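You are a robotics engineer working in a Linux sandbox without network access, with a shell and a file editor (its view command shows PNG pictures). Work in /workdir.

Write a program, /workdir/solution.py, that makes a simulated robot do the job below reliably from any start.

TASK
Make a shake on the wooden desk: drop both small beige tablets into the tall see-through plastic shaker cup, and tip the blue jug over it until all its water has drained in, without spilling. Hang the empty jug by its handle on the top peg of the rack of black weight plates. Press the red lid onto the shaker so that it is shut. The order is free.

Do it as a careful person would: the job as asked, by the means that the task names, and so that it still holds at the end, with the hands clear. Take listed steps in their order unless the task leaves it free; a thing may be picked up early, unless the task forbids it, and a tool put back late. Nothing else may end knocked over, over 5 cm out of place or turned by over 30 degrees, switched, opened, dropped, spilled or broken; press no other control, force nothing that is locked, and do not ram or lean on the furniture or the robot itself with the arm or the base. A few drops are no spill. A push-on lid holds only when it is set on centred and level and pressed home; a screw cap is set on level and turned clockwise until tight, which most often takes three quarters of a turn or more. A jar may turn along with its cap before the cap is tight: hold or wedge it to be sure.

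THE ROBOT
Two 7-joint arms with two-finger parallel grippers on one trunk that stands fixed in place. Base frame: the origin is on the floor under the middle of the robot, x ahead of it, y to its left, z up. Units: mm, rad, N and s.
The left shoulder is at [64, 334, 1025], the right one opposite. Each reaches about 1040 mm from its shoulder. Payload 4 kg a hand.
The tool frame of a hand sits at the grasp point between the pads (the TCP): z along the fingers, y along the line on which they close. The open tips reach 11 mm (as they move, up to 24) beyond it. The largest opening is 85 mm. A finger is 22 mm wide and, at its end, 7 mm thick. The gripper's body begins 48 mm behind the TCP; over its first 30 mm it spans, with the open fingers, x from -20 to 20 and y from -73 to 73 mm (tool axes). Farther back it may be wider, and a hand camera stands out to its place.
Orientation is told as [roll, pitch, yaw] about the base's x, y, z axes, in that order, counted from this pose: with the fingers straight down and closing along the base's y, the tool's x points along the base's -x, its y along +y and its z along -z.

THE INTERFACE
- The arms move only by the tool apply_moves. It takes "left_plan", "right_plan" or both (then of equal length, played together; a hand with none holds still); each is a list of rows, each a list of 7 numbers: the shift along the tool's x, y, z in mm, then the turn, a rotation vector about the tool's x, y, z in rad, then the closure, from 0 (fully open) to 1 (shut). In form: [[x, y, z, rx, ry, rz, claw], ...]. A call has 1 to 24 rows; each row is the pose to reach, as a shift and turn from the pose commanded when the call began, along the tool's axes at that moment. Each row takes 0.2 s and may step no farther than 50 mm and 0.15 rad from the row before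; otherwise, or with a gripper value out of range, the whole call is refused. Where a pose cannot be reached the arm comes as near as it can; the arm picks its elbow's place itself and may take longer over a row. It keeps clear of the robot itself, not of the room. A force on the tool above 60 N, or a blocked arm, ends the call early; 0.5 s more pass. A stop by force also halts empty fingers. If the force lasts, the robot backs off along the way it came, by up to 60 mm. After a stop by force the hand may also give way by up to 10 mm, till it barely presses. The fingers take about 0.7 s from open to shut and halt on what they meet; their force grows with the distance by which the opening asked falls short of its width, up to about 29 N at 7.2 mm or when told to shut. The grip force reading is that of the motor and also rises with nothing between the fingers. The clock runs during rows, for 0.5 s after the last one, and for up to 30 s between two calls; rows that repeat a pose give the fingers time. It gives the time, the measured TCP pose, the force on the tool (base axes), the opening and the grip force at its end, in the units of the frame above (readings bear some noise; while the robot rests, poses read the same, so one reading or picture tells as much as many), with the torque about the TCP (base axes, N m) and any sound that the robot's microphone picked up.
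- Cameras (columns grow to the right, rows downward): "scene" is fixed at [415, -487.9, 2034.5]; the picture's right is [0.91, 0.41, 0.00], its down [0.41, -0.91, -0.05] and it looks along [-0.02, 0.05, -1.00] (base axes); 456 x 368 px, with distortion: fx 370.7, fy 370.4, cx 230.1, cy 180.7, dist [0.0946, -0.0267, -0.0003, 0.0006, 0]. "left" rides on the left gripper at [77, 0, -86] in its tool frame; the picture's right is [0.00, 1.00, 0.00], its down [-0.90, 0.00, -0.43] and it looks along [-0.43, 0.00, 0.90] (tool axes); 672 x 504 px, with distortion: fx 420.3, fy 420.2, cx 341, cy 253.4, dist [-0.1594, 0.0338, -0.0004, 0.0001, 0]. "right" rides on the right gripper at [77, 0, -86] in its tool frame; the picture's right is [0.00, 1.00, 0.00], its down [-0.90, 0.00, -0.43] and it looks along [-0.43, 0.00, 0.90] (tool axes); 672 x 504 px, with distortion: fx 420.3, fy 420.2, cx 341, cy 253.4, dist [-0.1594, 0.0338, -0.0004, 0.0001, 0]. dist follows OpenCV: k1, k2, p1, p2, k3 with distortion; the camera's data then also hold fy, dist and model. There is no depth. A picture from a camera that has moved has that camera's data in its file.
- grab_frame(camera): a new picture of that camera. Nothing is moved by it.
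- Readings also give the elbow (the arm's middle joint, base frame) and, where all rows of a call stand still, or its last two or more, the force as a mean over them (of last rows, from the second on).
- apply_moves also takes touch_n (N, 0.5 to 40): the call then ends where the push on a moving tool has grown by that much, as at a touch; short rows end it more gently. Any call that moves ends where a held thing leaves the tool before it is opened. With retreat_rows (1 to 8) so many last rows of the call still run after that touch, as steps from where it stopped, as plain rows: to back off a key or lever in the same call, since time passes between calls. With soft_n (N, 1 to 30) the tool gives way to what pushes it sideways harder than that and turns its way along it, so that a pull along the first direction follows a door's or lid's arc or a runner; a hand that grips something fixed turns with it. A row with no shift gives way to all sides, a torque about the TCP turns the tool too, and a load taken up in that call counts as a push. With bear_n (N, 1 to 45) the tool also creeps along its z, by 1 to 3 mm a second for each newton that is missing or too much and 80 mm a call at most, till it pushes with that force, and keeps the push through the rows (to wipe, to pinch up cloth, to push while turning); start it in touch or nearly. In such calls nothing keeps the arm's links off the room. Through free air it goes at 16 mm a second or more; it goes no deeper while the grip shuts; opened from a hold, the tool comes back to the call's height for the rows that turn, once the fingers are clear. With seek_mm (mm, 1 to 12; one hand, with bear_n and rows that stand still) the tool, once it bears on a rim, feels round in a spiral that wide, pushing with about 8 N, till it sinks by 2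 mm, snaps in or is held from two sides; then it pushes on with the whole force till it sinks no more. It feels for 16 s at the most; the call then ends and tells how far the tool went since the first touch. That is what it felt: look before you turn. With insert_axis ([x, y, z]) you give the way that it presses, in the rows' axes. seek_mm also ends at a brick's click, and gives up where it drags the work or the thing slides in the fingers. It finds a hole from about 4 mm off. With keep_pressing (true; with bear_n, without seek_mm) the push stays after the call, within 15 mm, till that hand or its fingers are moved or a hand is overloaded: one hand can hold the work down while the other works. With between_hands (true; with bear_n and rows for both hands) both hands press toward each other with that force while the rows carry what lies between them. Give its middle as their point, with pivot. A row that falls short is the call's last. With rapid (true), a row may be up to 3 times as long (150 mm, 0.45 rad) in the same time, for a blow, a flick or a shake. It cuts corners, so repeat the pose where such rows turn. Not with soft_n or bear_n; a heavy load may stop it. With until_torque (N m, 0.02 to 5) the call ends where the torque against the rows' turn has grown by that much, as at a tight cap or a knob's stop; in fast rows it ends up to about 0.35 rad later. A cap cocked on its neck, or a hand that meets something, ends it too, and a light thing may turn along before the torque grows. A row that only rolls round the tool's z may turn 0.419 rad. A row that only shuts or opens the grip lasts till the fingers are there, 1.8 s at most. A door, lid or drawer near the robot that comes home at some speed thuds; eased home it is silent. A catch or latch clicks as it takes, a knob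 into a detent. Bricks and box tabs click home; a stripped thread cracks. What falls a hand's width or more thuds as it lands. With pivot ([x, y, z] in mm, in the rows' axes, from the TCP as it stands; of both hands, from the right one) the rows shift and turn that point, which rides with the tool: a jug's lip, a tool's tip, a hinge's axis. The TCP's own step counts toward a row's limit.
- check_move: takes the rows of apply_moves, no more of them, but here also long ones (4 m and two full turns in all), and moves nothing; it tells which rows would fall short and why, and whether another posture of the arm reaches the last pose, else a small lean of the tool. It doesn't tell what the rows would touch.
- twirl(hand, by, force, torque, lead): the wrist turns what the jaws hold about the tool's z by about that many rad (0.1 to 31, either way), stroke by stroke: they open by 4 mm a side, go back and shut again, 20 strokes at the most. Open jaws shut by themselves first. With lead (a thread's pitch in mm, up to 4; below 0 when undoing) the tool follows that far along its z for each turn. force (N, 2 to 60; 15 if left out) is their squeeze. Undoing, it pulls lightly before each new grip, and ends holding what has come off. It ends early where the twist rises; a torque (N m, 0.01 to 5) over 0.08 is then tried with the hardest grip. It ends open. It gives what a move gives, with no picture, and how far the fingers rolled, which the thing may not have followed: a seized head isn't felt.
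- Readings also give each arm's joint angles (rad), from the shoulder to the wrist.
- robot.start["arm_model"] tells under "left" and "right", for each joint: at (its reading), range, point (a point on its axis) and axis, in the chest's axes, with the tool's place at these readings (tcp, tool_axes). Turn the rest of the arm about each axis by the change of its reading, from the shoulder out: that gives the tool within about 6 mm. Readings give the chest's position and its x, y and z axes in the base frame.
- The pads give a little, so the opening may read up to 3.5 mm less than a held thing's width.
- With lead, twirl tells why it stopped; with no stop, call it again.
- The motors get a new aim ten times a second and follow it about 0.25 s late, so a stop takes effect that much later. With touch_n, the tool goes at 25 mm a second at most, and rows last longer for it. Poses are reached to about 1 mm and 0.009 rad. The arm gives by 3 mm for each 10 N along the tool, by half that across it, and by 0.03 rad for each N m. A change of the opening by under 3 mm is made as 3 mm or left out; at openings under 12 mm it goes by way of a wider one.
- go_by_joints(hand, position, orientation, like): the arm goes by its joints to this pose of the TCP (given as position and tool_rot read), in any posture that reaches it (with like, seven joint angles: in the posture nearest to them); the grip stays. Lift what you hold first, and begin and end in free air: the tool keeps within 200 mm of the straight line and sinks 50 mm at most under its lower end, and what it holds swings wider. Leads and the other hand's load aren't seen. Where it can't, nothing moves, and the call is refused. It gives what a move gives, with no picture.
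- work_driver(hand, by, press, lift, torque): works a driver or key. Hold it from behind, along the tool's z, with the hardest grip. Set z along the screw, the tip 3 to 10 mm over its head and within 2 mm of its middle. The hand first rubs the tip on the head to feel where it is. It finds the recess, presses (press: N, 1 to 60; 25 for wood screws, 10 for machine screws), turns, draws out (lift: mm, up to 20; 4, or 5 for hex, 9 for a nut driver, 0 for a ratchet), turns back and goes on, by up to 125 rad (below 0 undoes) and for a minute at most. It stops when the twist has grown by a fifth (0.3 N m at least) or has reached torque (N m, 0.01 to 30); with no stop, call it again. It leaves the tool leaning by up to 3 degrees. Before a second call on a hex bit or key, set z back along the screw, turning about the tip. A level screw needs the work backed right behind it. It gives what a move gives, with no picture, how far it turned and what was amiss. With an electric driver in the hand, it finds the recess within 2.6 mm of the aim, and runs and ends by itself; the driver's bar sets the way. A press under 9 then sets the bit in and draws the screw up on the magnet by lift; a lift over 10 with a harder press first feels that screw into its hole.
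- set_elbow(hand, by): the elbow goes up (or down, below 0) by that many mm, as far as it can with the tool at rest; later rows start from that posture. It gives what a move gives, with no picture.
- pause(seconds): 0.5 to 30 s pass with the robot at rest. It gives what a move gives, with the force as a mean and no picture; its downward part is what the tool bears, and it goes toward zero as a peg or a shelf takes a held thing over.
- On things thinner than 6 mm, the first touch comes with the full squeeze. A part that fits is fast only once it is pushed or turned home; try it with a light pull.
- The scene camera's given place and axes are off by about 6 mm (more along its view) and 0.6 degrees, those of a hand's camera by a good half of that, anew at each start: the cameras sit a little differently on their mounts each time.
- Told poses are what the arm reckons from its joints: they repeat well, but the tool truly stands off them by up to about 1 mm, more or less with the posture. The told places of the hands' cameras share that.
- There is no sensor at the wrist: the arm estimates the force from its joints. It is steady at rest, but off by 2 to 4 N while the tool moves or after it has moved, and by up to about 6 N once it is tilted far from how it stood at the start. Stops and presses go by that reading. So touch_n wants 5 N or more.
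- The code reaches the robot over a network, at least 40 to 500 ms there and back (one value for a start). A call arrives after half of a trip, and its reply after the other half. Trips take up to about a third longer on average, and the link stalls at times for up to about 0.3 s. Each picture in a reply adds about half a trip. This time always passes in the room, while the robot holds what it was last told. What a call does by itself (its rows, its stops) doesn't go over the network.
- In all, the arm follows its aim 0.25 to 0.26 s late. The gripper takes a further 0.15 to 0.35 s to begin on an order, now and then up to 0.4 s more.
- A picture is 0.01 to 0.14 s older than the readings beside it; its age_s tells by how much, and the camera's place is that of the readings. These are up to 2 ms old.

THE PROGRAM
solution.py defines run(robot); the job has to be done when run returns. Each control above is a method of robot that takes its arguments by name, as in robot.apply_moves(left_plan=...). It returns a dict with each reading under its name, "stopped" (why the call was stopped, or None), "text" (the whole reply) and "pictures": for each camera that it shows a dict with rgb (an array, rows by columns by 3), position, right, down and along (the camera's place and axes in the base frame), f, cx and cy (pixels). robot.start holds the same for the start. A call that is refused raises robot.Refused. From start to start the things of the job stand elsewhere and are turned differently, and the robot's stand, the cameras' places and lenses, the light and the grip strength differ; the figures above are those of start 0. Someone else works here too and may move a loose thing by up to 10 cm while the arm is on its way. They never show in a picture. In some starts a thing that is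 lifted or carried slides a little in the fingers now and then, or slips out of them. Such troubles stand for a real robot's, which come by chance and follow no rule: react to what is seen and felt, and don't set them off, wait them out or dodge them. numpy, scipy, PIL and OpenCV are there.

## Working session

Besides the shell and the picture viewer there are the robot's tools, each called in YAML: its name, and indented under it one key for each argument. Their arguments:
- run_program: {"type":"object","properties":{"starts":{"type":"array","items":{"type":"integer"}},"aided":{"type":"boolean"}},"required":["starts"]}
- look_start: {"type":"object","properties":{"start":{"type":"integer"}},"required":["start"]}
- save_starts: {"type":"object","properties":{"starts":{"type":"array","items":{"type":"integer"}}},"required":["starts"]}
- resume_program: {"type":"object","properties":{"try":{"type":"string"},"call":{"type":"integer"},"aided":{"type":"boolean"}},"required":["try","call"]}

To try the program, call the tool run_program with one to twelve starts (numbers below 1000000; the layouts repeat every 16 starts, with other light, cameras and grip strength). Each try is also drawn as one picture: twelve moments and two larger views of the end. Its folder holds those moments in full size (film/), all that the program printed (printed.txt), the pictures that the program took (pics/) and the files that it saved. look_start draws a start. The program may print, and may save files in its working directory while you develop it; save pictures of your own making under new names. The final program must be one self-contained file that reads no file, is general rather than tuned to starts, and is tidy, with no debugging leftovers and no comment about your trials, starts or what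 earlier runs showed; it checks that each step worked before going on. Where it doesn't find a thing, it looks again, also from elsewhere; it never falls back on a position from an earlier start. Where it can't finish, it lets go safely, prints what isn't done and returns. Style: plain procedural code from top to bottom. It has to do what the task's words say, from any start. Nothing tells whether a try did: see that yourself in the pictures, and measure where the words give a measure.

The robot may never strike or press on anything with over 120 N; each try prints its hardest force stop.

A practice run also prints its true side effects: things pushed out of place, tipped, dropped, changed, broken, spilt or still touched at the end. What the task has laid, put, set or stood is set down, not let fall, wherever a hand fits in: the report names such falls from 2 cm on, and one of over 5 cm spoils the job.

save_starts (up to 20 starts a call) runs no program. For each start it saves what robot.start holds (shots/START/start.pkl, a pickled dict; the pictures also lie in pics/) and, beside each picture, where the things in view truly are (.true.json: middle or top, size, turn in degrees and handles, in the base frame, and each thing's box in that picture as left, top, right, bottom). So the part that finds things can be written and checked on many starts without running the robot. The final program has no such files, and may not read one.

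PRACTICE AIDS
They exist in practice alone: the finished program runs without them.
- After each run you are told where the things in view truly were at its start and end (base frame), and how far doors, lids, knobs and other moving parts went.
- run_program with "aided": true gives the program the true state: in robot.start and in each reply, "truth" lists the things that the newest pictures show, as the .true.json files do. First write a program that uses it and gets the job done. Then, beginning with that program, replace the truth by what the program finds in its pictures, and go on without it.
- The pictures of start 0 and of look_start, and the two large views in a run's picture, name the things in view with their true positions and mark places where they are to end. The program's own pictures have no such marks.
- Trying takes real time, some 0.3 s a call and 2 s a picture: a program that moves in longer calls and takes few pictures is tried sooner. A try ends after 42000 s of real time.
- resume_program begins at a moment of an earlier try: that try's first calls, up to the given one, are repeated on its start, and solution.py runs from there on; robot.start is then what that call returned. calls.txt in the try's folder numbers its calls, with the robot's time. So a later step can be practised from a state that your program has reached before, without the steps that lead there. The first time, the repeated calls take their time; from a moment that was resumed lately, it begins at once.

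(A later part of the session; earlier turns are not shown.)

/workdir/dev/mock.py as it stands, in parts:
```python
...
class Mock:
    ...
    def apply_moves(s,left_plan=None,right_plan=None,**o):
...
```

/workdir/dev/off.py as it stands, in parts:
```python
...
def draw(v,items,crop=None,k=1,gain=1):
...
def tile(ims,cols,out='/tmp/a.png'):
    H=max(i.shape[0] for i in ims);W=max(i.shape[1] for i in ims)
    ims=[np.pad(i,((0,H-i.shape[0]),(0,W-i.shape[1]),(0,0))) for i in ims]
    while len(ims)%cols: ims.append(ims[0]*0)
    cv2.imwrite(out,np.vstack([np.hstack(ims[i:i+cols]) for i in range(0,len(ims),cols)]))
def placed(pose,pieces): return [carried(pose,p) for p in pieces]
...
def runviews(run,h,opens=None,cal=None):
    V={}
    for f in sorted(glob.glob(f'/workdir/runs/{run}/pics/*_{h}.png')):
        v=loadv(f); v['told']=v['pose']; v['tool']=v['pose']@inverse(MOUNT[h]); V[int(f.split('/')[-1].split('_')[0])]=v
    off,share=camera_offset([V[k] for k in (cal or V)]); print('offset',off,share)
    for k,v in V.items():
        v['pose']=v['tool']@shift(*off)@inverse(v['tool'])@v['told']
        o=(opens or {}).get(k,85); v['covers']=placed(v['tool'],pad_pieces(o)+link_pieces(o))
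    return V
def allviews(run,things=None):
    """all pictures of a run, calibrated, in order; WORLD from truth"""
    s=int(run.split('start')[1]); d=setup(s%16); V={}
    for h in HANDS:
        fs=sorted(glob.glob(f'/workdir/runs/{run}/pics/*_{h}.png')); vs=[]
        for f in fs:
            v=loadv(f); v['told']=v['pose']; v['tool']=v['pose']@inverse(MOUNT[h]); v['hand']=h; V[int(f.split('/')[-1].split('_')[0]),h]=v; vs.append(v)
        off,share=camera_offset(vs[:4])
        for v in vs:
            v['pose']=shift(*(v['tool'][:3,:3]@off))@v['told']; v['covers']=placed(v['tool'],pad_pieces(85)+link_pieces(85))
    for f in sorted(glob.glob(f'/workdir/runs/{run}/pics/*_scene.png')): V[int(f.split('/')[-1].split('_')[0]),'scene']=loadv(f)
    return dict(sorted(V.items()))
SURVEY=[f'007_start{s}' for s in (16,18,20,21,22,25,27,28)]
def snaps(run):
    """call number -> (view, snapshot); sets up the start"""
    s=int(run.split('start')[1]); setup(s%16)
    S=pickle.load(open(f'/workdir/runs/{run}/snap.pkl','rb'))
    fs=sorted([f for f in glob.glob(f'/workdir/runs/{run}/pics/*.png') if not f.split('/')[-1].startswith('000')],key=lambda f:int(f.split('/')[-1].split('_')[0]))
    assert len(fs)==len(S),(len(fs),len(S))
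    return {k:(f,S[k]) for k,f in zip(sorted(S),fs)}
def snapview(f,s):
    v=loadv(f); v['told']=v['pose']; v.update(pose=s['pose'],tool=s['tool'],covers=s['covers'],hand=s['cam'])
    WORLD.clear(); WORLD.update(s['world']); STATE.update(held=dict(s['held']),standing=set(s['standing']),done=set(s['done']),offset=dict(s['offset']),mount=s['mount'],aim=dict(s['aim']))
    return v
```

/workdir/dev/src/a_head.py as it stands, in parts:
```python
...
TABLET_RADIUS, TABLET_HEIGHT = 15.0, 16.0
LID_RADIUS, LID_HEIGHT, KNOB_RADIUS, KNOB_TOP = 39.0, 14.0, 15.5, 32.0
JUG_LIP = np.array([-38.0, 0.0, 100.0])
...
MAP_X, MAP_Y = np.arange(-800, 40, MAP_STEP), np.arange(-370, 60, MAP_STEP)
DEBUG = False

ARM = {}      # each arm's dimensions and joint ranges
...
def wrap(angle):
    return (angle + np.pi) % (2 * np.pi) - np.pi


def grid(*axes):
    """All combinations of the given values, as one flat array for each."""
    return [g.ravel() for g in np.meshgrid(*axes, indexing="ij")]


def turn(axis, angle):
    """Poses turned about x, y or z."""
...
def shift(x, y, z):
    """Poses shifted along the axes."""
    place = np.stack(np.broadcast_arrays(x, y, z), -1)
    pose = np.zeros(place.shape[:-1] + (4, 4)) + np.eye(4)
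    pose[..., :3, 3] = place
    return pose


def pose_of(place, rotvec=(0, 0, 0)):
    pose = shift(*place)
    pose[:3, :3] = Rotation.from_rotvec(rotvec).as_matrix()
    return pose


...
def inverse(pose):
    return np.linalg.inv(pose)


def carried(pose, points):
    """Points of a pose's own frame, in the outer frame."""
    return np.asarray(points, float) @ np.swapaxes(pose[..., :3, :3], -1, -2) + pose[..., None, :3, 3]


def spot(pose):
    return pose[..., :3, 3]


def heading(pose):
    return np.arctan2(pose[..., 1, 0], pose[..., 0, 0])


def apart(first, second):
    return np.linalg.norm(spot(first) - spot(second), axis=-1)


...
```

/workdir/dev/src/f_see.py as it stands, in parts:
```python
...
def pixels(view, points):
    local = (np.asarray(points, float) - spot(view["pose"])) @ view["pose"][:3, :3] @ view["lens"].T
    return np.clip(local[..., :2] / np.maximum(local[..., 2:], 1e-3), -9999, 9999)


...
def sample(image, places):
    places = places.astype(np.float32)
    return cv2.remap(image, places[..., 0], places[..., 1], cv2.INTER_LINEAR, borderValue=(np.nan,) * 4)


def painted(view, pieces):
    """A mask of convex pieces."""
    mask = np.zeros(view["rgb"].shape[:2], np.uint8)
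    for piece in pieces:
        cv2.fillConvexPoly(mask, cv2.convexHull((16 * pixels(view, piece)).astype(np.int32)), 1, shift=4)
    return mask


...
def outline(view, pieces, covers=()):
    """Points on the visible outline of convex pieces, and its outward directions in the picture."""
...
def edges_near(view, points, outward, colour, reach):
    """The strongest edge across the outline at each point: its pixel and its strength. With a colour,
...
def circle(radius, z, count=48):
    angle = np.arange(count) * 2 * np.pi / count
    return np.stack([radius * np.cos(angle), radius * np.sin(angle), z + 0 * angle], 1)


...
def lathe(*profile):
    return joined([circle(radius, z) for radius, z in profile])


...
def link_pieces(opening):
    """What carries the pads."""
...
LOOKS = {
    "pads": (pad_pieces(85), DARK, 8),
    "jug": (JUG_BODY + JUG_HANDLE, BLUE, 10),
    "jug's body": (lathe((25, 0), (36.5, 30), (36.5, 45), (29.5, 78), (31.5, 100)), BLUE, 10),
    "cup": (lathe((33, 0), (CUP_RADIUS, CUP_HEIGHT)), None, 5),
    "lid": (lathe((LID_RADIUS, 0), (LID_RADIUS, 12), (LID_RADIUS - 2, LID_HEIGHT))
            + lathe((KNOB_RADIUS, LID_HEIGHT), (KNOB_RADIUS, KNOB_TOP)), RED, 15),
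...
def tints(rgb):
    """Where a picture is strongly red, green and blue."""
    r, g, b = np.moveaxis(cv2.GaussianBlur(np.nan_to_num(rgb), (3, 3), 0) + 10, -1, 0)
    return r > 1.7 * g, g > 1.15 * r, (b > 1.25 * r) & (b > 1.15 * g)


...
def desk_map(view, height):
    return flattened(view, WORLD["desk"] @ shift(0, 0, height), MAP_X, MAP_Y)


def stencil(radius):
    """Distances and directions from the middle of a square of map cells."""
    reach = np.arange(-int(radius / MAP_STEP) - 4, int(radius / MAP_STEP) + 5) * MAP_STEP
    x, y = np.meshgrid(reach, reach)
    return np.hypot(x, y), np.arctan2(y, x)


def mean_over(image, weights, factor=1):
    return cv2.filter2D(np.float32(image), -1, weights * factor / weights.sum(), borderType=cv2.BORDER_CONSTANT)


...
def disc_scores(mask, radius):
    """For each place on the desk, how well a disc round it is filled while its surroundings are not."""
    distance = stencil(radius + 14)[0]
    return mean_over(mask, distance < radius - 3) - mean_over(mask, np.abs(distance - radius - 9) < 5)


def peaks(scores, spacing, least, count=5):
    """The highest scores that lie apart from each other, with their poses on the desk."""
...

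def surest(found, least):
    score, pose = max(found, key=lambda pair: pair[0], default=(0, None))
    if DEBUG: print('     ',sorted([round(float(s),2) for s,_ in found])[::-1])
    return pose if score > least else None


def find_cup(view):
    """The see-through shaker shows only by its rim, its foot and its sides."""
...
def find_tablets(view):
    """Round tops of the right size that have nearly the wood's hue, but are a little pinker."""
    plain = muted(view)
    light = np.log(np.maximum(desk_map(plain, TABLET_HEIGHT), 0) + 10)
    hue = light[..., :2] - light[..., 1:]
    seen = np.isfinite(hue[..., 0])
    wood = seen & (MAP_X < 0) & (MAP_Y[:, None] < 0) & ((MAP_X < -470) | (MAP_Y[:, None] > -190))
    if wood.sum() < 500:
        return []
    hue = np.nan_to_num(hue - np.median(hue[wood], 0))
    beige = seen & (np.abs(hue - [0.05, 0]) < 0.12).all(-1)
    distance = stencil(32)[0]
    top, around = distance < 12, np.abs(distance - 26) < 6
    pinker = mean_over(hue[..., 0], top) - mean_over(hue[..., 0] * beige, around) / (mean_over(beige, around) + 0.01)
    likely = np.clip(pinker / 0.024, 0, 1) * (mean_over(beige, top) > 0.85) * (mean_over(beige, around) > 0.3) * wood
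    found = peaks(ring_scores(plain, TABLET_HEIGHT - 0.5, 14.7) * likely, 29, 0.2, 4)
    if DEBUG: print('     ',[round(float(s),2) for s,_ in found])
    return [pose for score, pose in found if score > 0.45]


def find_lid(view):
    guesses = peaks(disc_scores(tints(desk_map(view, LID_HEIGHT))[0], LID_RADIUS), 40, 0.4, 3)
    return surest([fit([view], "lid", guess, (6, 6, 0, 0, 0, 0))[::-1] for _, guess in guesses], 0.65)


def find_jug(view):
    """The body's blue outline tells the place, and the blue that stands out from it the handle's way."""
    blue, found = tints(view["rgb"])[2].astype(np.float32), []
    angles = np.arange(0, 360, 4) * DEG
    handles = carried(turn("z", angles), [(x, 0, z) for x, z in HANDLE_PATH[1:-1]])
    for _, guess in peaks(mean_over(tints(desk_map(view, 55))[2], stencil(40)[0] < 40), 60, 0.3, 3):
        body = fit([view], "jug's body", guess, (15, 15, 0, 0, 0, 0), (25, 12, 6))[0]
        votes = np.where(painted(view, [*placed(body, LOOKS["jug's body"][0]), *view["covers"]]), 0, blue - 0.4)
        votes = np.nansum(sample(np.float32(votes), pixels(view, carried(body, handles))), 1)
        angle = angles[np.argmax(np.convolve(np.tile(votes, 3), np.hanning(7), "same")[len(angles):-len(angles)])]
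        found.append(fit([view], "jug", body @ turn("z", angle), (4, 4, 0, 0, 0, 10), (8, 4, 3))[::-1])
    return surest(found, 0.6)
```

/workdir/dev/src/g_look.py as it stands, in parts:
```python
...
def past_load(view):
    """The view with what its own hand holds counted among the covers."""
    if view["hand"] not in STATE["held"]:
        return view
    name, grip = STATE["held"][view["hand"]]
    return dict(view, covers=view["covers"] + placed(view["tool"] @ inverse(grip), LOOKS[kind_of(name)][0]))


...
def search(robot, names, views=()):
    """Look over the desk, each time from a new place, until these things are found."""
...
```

```bash
cd /workdir && cat > solution.py <<'E'
import numpy as np
def run(robot):
    h='right'; op=[0]
    def mv(x,z,n=2,**o):
        g=robot.apply_moves(**{h+'_plan':[[x*(i+1)/n,0,z*(i+1)/n,0,0,0,1-op[0]/85] for i in range(n)]},**o)
        print(x,z,o,g[h+'_position'],g[h+'_force'],g[h+'_opening'],(g['stopped'] or '')[:60],[l for l in g['text'].split('\n') if 'heard' in l])
        return g
    def tab():
        g=robot.grab_frame(camera=h)
        print('    ',[(t['name'],t['centre'],t.get('tilt')) for t in g['truth'] if 'shaker' in t['name']])
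    tab()
    mv(0,-6); mv(7,0); tab()
    mv(0,14,14,touch_n=6); tab()
    mv(0,0,15,bear_n=45); tab()
    mv(0,0); 
    mv(0,-3); mv(0,-3); tab(); mv(0,-3); mv(0,-3); tab()
E
```

```text
(no output)
```

resume_program:
  try: "008_start0"
  call: 164
  aided: true

```text
start 0: the program crashed; ended at 350 s after 1 calls; force stops 0; side effects: shaker tipped; whey tablet broken; spilled 77 ml or g; shaker was pushed out of place; shaker/cap is still touched; something was spilt; picture: runs/011_start0/film.png
truly, at the start (base frame, mm): whey tablet middle [417.0, -690.0, 788.0], turned 100.0 degrees; shaker top [317.0, -692.0, 788.0], turned 148.0 degrees; whey tablet middle [685.0, -702.0, 788.0], turned 35.0 degrees; milk jug middle [516.0, -723.0, 830.0], turned 141.0 degrees; shaker cup middle [317.0, -692.0, 855.0], turned 148.0 degrees; plate tree top peg top [635.0, -120.0, 1132.0], turned -90.0 degrees; weight plate middle [677.0, -120.0, 1117.0], turned -90.0 degrees; weight plate middle [703.0, -120.0, 1117.0], turned -90.0 degrees; weight plate middle [668.0, -120.0, 897.0], turned -90.0 degrees
truly, at the end (base frame, mm): shaker top [365.0, -690.0, 814.0], turned 125.0 degrees; whey tablet middle [353.0, -701.0, 794.0], turned -20.0 degrees; milk jug middle [704.0, -500.0, 29.0], turned -8.0 degrees; shaker cup middle [310.0, -729.0, 816.0], turned 125.0 degrees; plate tree top peg top [635.0, -120.0, 1132.0], turned -90.0 degrees; shaker lid middle [318.0, -691.0, 950.0], turned 15.0 degrees; fifty pence coin middle [174.0, -710.0, 785.0], turned 0.0 degrees; two pence coin middle [162.0, -743.0, 785.0], turned -150.0 degrees; coin dish middle [150.0, -720.0, 787.0], turned 0.0 degrees; pound coin middle [139.0, -696.0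, 785.0], turned 70.0 degrees; ten pence coin middle [127.0, -732.0, 785.0], turned 140.0 degrees; expired card middle [77.0, -842.0, 780.0], turned 175.0 degrees; coin counter lid middle [150.0, -1010.0, 905.0], turned 172.0 degrees; coin counter middle [151.0, -1000.0, 840.0], turned 172.0 degrees; brush glass middle [-30.0, -700.0, 822.0], turned 0.0 degrees; expired card middle [12.0, -854.0, 780.0], turned 178.0 degrees
Traceback (most recent call last):
  File "solution.py", line 11, in run
    tab()
    ~~~^^
  File "solution.py", line 10, in tab
    print('    ',[(t['name'],t['centre'],t.get('tilt')) for t in g['truth'] if 'shaker' in t['name']])
                             ~^^^^^^^^^^
KeyError: 'centre'
```

View /workdir/runs/011_start0/film.png

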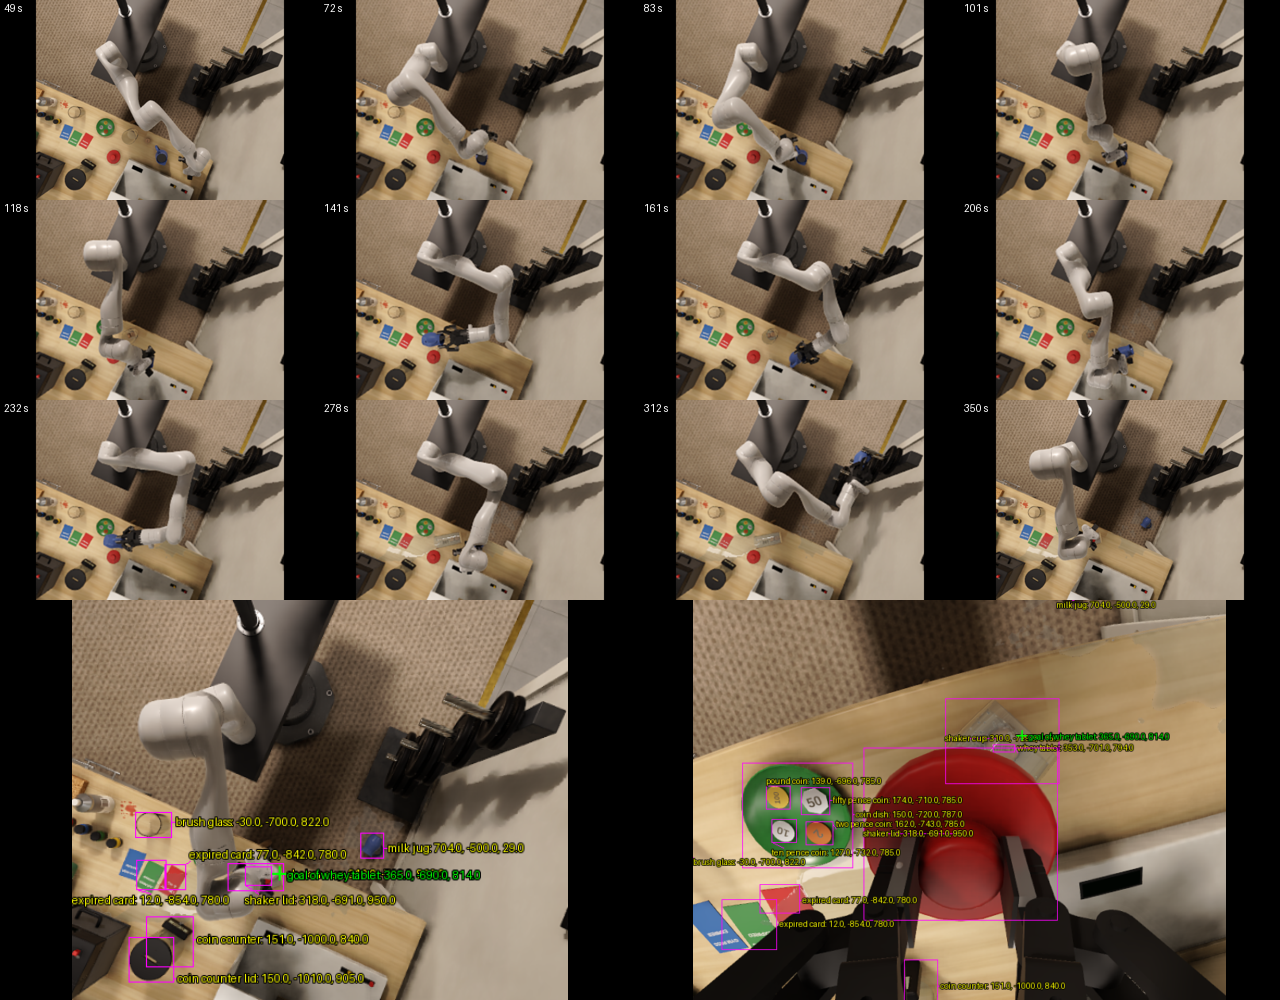

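```bash
cd /workdir && cat > dev/w6.py <<'E'
exec(open('/workdir/dev/off.py').read())
from scipy.optimize import minimize
S=snaps('008_start0'); views=[snapview(*S[k]) for k in (24,28,39,43,151,154)]
P0=WORLD['lid']
def model(p): return lathe((p[0],0),(p[0],p[1]-2),(p[0]-2,p[1]))+lathe((p[2],p[1]),(p[2],p[3]))
ims=[]
for R in (38.5,39,39.5,40):
  for H in (12,14,16,18):
    LOOKS['lid']=(model((R,H,15.5,34)),RED,15)
    o=[fit([v],'lid',P0,(6,6,0,0,0,0),(20,8,4,2))[1] for v in views]
    print(R,H,np.array(o),np.mean(o).round(3))
LOOKS['lid']=(model((39,16,15.5,34)),RED,15)
S13=snaps('008_start13')
for v in (views[0],views[4],views[5],snapview(*S13[313]),snapview(*S13[323]),snapview(*S[19+5])):
    P=fit([v],'lid',WORLD['lid'] if v is not views[0] and v is not views[4] and v is not views[5] else P0,(6,6,0,0,0,0),(20,8,4,2))[0]
    c=pixels(v,carried(P,[(0,0,15)]))[0]; r=1.3*420*39/apart(P,v['pose']); 
    ims.append(draw(v,[(carried(P,circle(39,0)),(0,255,0)),(carried(P,circle(37,16)),(255,255,0)),(carried(P,circle(15.5,34,24)),(255,255,255))],(c[0]-r,c[1]-r,c[0]+r,c[1]+r),200/r,1.3))
tile(ims[:4],4)
E
python3 dev/w6.py
```

```text
38.5 12 [0.49 0.54 0.62 0.58 0.32 0.17] 0.454
38.5 14 [0.51 0.51 0.75 0.77 0.46 0.25] 0.543
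38.5 16 [0.72 0.7  0.75 0.72 0.43 0.47] 0.633
38.5 18 [0.71 0.55 0.63 0.66 0.67 0.42] 0.608
39 12 [0.46 0.65 0.74 0.7  0.5  0.19] 0.539
39 14 [0.79 0.79 0.73 0.82 0.51 0.39] 0.671
39 16 [0.58 0.62 0.61 0.65 0.7  0.48] 0.608
39 18 [0.5  0.59 0.65 0.59 0.58 0.3 ] 0.537
39.5 12 [0.73 0.84 0.74 0.86 0.57 0.23] 0.661
39.5 14 [0.63 0.62 0.74 0.62 0.7  0.63] 0.657
39.5 16 [0.43 0.53 0.65 0.58 0.5  0.36] 0.508
39.5 18 [0.47 0.55 0.59 0.64 0.36 0.21] 0.47
40 12 [0.5  0.58 0.79 0.67 0.72 0.46] 0.618
40 14 [0.51 0.52 0.57 0.72 0.43 0.33] 0.513
40 16 [0.41 0.45 0.57 0.66 0.34 0.25] 0.447
40 18 [0.43 0.44 0.65 0.54 0.21 0.22] 0.415
```

View /tmp/a.png

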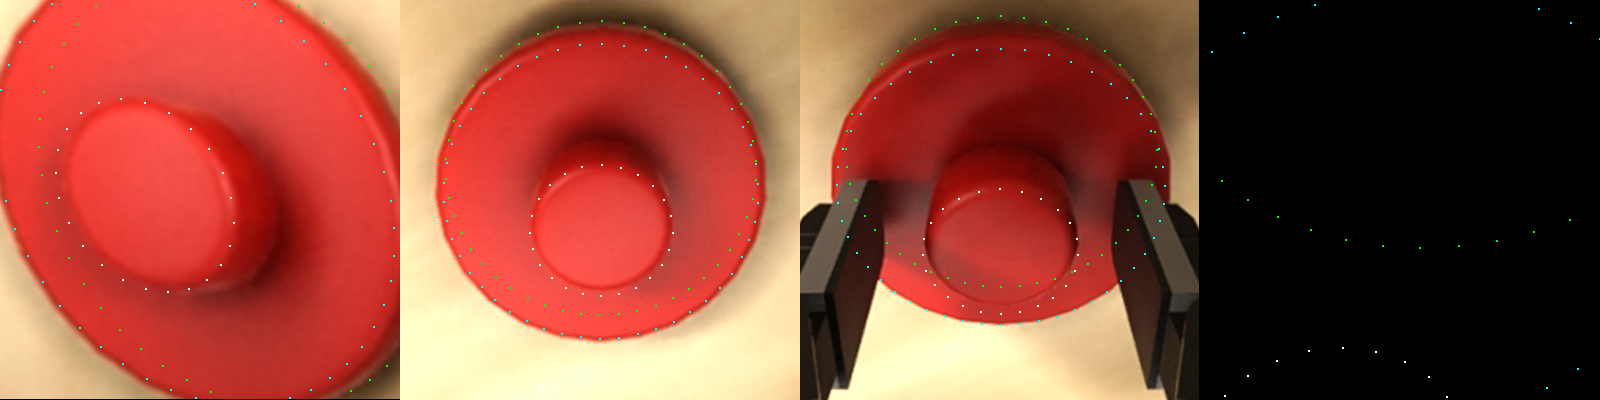

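```bash
cd /workdir && cat > dev/w6.py <<'E'
exec(open('/workdir/dev/off.py').read())
S=snaps('008_start0'); views=[snapview(*S[k]) for k in (24,28,39,43,151,154)]
P0=WORLD['lid']; sets=[(v,P0) for v in views]
S13=snaps('008_start13')
for k in (8,45,298,348): v=snapview(*S13[k]); sets.append((v,WORLD['desk']@shift(-560,-220,0)))
R=[]
for r,c,z2,c2 in itertools.product((39.5,40,40.5),(0.1,1.5,3,4.5),(9,11,13),(1.5,3)):
    LOOKS['lid']=(lathe((r-c,0),(r,c),(r,z2),(r-c2,z2+c2))+lathe((15.5,12),(15.5,32)),RED,15)
    o=[fit([v],'lid',P,(6,6,0,0,0,0),(20,8,4,2))[1] for v,P in sets]
    R.append((np.mean(o),(r,c,z2,c2),np.array(o)))
for x in sorted(R,key=lambda x:-x[0])[:8]: print(x)
E
python3 dev/w6.py; grep -h -A12 '"shaker lid"' -r shots/*/pics/*.true.json runs/011*/pics/*.json 2>/dev/null | head -20
```

```text
(np.float64(0.6658909694180731), (39.5, 1.5, 11, 1.5), array([0.82, 0.69, 0.79, 0.8 , 0.7 , 0.36, 0.55, 0.58, 0.61, 0.77]))
(np.float64(0.6653730373704423), (39.5, 4.5, 13, 3), array([0.67, 0.71, 0.74, 0.85, 0.62, 0.56, 0.53, 0.55, 0.71, 0.72]))
(np.float64(0.6635025168779661), (39.5, 1.5, 11, 3), array([0.82, 0.69, 0.79, 0.8 , 0.7 , 0.36, 0.55, 0.58, 0.58, 0.77]))
(np.float64(0.6565042590898993), (39.5, 4.5, 13, 1.5), array([0.67, 0.71, 0.74, 0.85, 0.62, 0.55, 0.53, 0.55, 0.63, 0.72]))
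(np.float64(0.6563492782274951), (39.5, 3, 11, 3), array([0.73, 0.78, 0.68, 0.77, 0.64, 0.39, 0.67, 0.66, 0.58, 0.67]))
(np.float64(0.652226656663013), (39.5, 3, 11, 1.5), array([0.73, 0.78, 0.68, 0.77, 0.64, 0.41, 0.67, 0.66, 0.52, 0.67]))
(np.float64(0.6451783476629717), (40, 1.5, 9, 1.5), array([0.72, 0.74, 0.82, 0.77, 0.7 , 0.35, 0.55, 0.57, 0.53, 0.7 ]))
(np.float64(0.6407863093541131), (40, 1.5, 9, 3), array([0.72, 0.74, 0.82, 0.77, 0.7 , 0.37, 0.55, 0.57, 0.47, 0.7 ]))
```

```bash
cd /workdir && python3 - <<'E'
import re
def sub(f,a,b,n=1):
    s=open(f).read(); assert s.count(a)>=1,(f,a); assert n==0 or s.count(a)==n,(f,a,s.count(a)); open(f,'w').write(s.replace(a,b))
def func(f,name,new):
    s=open(f).read(); m=re.search(r'^def '+name+r'\(.*?(?=^\S|\Z)',s,re.S|re.M) 
    m=re.search(r'^def '+name+r'\(.*?\n(?=\n\n\S|\Z)',s,re.S|re.M); assert m,name
    open(f,'w').write(s[:m.start()]+new.strip('\n')+'\n'+s[m.end():])
open('dev/ed.py','w').write('''import re
def sub(f,a,b,n=1):
    f='/workdir/dev/src/'+f+'.py' if '.' not in f else f
    s=open(f).read(); assert s.count(a)>=1,(f,a); assert n==0 or s.count(a)==n,(f,a,s.count(a)); open(f,'w').write(s.replace(a,b))
def func(f,name,new):
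    f='/workdir/dev/src/'+f+'.py'
    s=open(f).read(); m=re.search(r'^def '+name+r'\\(.*?\\n(?=\\n\\n\\S|\\n*\\Z)',s,re.S|re.M); assert m,name
    rest=s[m.end():]
    open(f,'w').write(s[:m.start()]+(new.strip('\\n')+'\\n'+rest if new.strip() else rest.lstrip('\\n')))
''')
E
echo >> dev/src/i_steps.py; python3 - <<'E'
exec(open('/workdir/dev/ed.py').read())
sub('a_head','LID_RADIUS, LID_HEIGHT, KNOB_RADIUS, KNOB_TOP = 39.0, 14.0, 15.5, 32.0','LID_RADIUS, LID_HEIGHT, KNOB_RADIUS, KNOB_TOP = 39.5, 14.0, 15.5, 32.0')
sub('a_head','DEBUG = False\n','')
sub('f_see','''lathe((LID_RADIUS, 0), (LID_RADIUS, 12), (LID_RADIUS - 2, LID_HEIGHT))''','''lathe((LID_RADIUS - 2, 0), (LID_RADIUS, 2), (LID_RADIUS, 12), (LID_RADIUS - 2, LID_HEIGHT))''')
func('f_see','camera_offset','''
def camera_offset(view):
    """How far a hand's camera sits from its told place, in the tool's axes: the open pads show it.
    Returns how well they fit, and that offset."""
    view = dict(view, pose=inverse(view["tool"]) @ view["told"], covers=[])
    trials, found = np.stack(grid(*[np.arange(-11, 11.1)] * 3), 1), []
    points, outward = outline(view, LOOKS["pads"][0], link_pieces(85))
    places, light = pixels(view, points + trials[:, None]), np.log(view["rgb"].mean(-1) + 25)
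    contrast = sample(light, places + 2 * outward) - sample(light, places - 2 * outward)
    scores = np.nansum(np.clip(contrast, -0.4, 0.4), 1)
    for _ in range(3):
        guess = shift(*trials[np.argmax(scores)])
        scores[np.linalg.norm(trials - spot(guess), axis=1) < 3] = -np.inf
        pose, share = fit(view, "pads", guess, (3, 3, 3, 0, 0, 0), (4, 3, 2), placed(guess, link_pieces(85)))
        found.append((share, -spot(pose)))
    return max(found, key=lambda pair: pair[0])
''')
func('f_see','fit','''
def fit(view, kind, guess, spread, reaches=(12, 6, 3), covers=(), pivot=None):
    """The pose near a guess at which a thing's outline lies on the picture's edges, and the share of the
    outline that does. The spread tells how far each of the six freedoms may plausibly be off (mm and
    degrees), in the thing's own axes or in those of a pivot."""
    pieces, colour, least = LOOKS[kind]
    spread = np.array(spread, float)
    pivot = guess if pivot is None else pivot
    free, pose, from_pivot = np.zeros(6), guess, inverse(pivot) @ guess

    def moved(free):
        return pivot @ pose_of(free[:3] * spread[:3], free[3:] * spread[3:] * DEG) @ from_pivot

    def misses(free):
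        return ((pixels(view, carried(moved(free), own)) - found) * outward).sum(1)[strength > least]

    for reach in reaches:
        points, outward = outline(view, placed(pose, pieces), covers)
        if len(points) < 20:
            return guess, 0.0
        own = carried(inverse(pose), points)
        found, strength = edges_near(view, points, outward, colour, reach)
        for _ in range(6):
            miss = misses(free)
            slope = np.stack([(misses(free + step) - miss) * 1000 for step in np.eye(6) / 1000], 1)
            weighted = slope.T * 0.2 / (1 + (3 * miss / reach) ** 2) ** 2
            free = free - np.linalg.solve(weighted @ slope + np.eye(6), weighted @ miss + free)
        pose = moved(free)
    return pose, (np.abs(misses(free)) < 1.5).sum() / len(points)
''')
func('f_see','surest','''
def surest(found, least):
    score, pose = max(found, key=lambda pair: pair[0], default=(0, None))
    return pose if score > least else None
''')
sub('f_see','''    if DEBUG: print('     ',[round(float(s),2) for s,_ in found])\n''','')
func('f_see','find_lid','''
def find_lid(view):
    guesses = peaks(disc_scores(tints(desk_map(view, LID_HEIGHT))[0], LID_RADIUS), 40, 0.4, 3)
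    return surest([fit(view, "lid", guess, (6, 6, 1, 0, 0, 0))[::-1] for _, guess in guesses], 0.45)
''')
func('f_see','find_jug','''
def find_jug(view):
    """The body's blue outline tells the place, and the blue that stands out from it the handle's way."""
    blue, found = tints(view["rgb"])[2].astype(np.float32), []
    angles = np.arange(0, 360, 4) * DEG
    handles = carried(turn("z", angles), [(x, 0, z) for x, z in HANDLE_PATH[1:-1]])
    rings = [mean_over(tints(desk_map(view, z))[2], np.abs(stencil(radius)[0] - radius) < 2)
             for radius, z in ((24, 8), (33, 38), (28, 98))]
    for _, guess in peaks(cv2.GaussianBlur(np.mean(rings, 0), (0, 0), 2), 30, 0.35, 3):
        body = fit(view, "jug's body", guess, (15, 15, 0, 0, 0, 0), (25, 12, 6))[0]
        votes = np.where(painted(view, [*placed(body, LOOKS["jug's body"][0]), *view["covers"]]), 0, blue - 0.4)
        votes = np.nansum(sample(np.float32(votes), pixels(view, carried(body, handles))), 1)
        angle = angles[np.argmax(np.convolve(np.tile(votes, 3), np.hanning(7), "same")[len(angles):-len(angles)])]
        found.append(fit(view, "jug", body @ turn("z", angle), (4, 4, 1, 0, 0, 10), (8, 4, 3))[::-1])
    return surest(found, 0.55)
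''')
s=open('/workdir/dev/src/f_see.py').read(); open('/workdir/dev/src/f_see.py','w').write(s.rstrip('\n')+'\n\n\n')
sub('/workdir/dev/off.py','''off,share=camera_offset(vs[:4])''','''share,off=max((camera_offset(v) for v in vs[:5]),key=lambda p:p[0])''')
E
cat > dev/w7.py <<'E'
"""finder statistics on all stored views with truth"""
exec(open('/workdir/dev/off.py').read())
LAST=[]
def surest(found,least):
    LAST[:]=found
    score, pose = max(found, key=lambda pair: pair[0], default=(0, None))
    return pose if score > least else None
def inview(v,P,h):
    p=pixels(v,carried(P,np.vstack([circle(35,0,12),circle(35,h,12)])))
    m=np.isfinite(v['rgb'][...,0])&(painted(v,v['covers'])==0)
    return np.nan_to_num(sample(m.astype(np.float32),p[:,None])).mean()
def test(tag,v,T,names):
    for n in names:
        f={'cup':find_cup,'jug':find_jug,'lid':find_lid}[n]; f(v)
        tol=12 if n!='lid' else 25
        good=[(s,apart(p,T[n]),wrap(heading(p)-heading(T[n]))/DEG) for s,p in LAST if apart(p,T[n])<tol]; bad=[s for s,p in LAST if apart(p,T[n])>=tol]
        g=max(good,default=(0,0,0)); R[n].append((tag,inview(v,T[n],{'cup':150,'jug':100,'lid':14}[n]),*g,max(bad,default=0)))
R={'cup':[],'jug':[],'lid':[]}
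for run in SURVEY:
    V=allviews(run); T=dict(WORLD)
    for (k,h),v in V.items():
        if h!='scene' and k: test(f'{run}#{k}',v,T,R)
for run in sys.argv[1:]:
    S=snaps(run); T0=dict(WORLD); seen=[]
    for k,(f,s) in S.items():
        if s['cam']=='scene' or any(np.abs(s['pose']-p).max()<8 for p in seen): continue
        seen.append(s['pose']); v=past_load(snapview(f,s)); T=dict(T0); t=s['truth']
        if 'jug' in t: T['jug']=shift(*t['jug']['centre'][:2],780)@turn('z',t['jug']['yaw']*DEG)@shift(-18.5,0,0)
        if 'cup' in t: T['cup']=shift(*t['cup']['centre'][:2],780)
        test(f'{run}#{k}',v,T,[n for n in R if n in s['standing']])
pickle.dump(R,open('/tmp/R.pkl','wb'))
for n,r in R.items():
    a=np.array([x[1:] for x in r]); full=a[:,0]>0.9
    print(n,len(a),'full',full.sum(),'true score pct',np.percentile(a[full,1],[0,5,10,25,50]),'false top',np.sort(a[:,4])[-8:],'err',np.percentile(a[full,2],[50,90,100]))
    print('   low:',[(x[0],round(x[2],2)) for x in sorted([x for x in r if x[1]>0.9],key=lambda x:x[2])[:8]])
    print('   false:',[(x[0],round(x[5],2),round(x[2],2)) for x in sorted(r,key=lambda x:-x[5])[:6]])
    if n=='jug': print('   angle',[(x[0],round(x[2],2),round(x[4])) for x in r if abs(x[4])>5 and x[2]>0.4])
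E
OMP_NUM_THREADS=1 python3 dev/w7.py 008_start0 008_start13 2>&1 | sed 's/np.float64//g'
```

```text
cup 143 full 43 true score pct [0.   0.   0.   0.78 1.24] false top [0.75 0.75 0.76 0.76 0.78 0.78 0.79 0.79] err [1.75 3.18 6.52]
   low: [('008_start0#174', 0), ('008_start0#177', 0), ('008_start0#182', 0), ('008_start0#184', 0), ('008_start0#191', 0), ('008_start0#196', 0), ('008_start0#202', 0), ('008_start0#206', 0)]
   false: [('008_start0#128', (0.79), 0), ('008_start0#191', (0.79), 0), ('008_start0#96', (0.78), (1.51)), ('008_start0#184', (0.78), 0), ('007_start16#11', (0.76), (1.12)), ('008_start0#8', (0.76), 0)]
jug 84 full 48 true score pct [0.47 0.56 0.63 0.75 0.79] false top [0.32 0.32 0.32 0.33 0.35 0.35 0.35 0.53] err [2.49 4.   6.97]
   low: [('008_start0#10', (0.47)), ('008_start0#8', (0.5)), ('008_start0#14', (0.54)), ('008_start0#78', (0.6)), ('008_start13#345', (0.63)), ('008_start13#501', (0.63)), ('008_start13#509', (0.64)), ('008_start0#12', (0.65))]
   false: [('008_start13#506', (0.52), 0), ('007_start16#6', (0.35), (0.84)), ('007_start18#6', (0.35), (0.87)), ('007_start25#6', (0.35), (0.79)), ('008_start13#45', (0.33), (0.82)), ('007_start20#10', (0.32), (0.8))]
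   angle [('008_start0#16', (0.55), -7), ('008_start0#78', (0.6), -175), ('008_start13#127', (0.55), -21)]
lid 125 full 47 true score pct [0.3  0.58 0.69 0.77 0.85] false top [0.27 0.27 0.28 0.29 0.31 0.32 0.33 0.37] err [3.17 5.6  9.44]
   low: [('008_start13#325', (0.3)), ('008_start0#12', (0.41)), ('007_start22#8', (0.57)), ('008_start13#321', (0.62)), ('007_start22#10', (0.65)), ('008_start13#8', (0.71)), ('008_start13#501', (0.72)), ('008_start0#61', (0.73))]
   false: [('008_start13#45', (0.37), (0.73)), ('007_start18#8', (0.33), (0.9)), ('007_start25#8', (0.32), (0.9)), ('007_start21#13', (0.31), (0.84)), ('007_start16#8', (0.29), (0.86)), ('008_start0#104', (0.28), (0.84))]
```

```bash
cd /workdir && cat > dev/w8.py <<'E'
exec(open('/workdir/dev/off.py').read())
ims=[]
for run,k in (('008_start0',78),('008_start0',16),('008_start13',127),('008_start13',506),('008_start0',96),('008_start0',128)):
    v=snapview(*snaps(run)[k]); import builtins
    surest=lambda f,l: max(f,key=lambda p:p[0])[1] if f else None
    it=[]
    P=find_jug(v)
    if P is not None: it.append((outline(v,placed(P,LOOKS['jug'][0]))[0],(0,255,0)))
    P=find_cup(v)
    if P is not None: it.append((carried(P,np.vstack([circle(37,150),circle(33,0)])),(0,0,255)))
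    ims.append(draw(v,it,k=0.65,gain=1.2))
tile(ims,3)
E
python3 dev/w8.py
```

```text
(no output)
```

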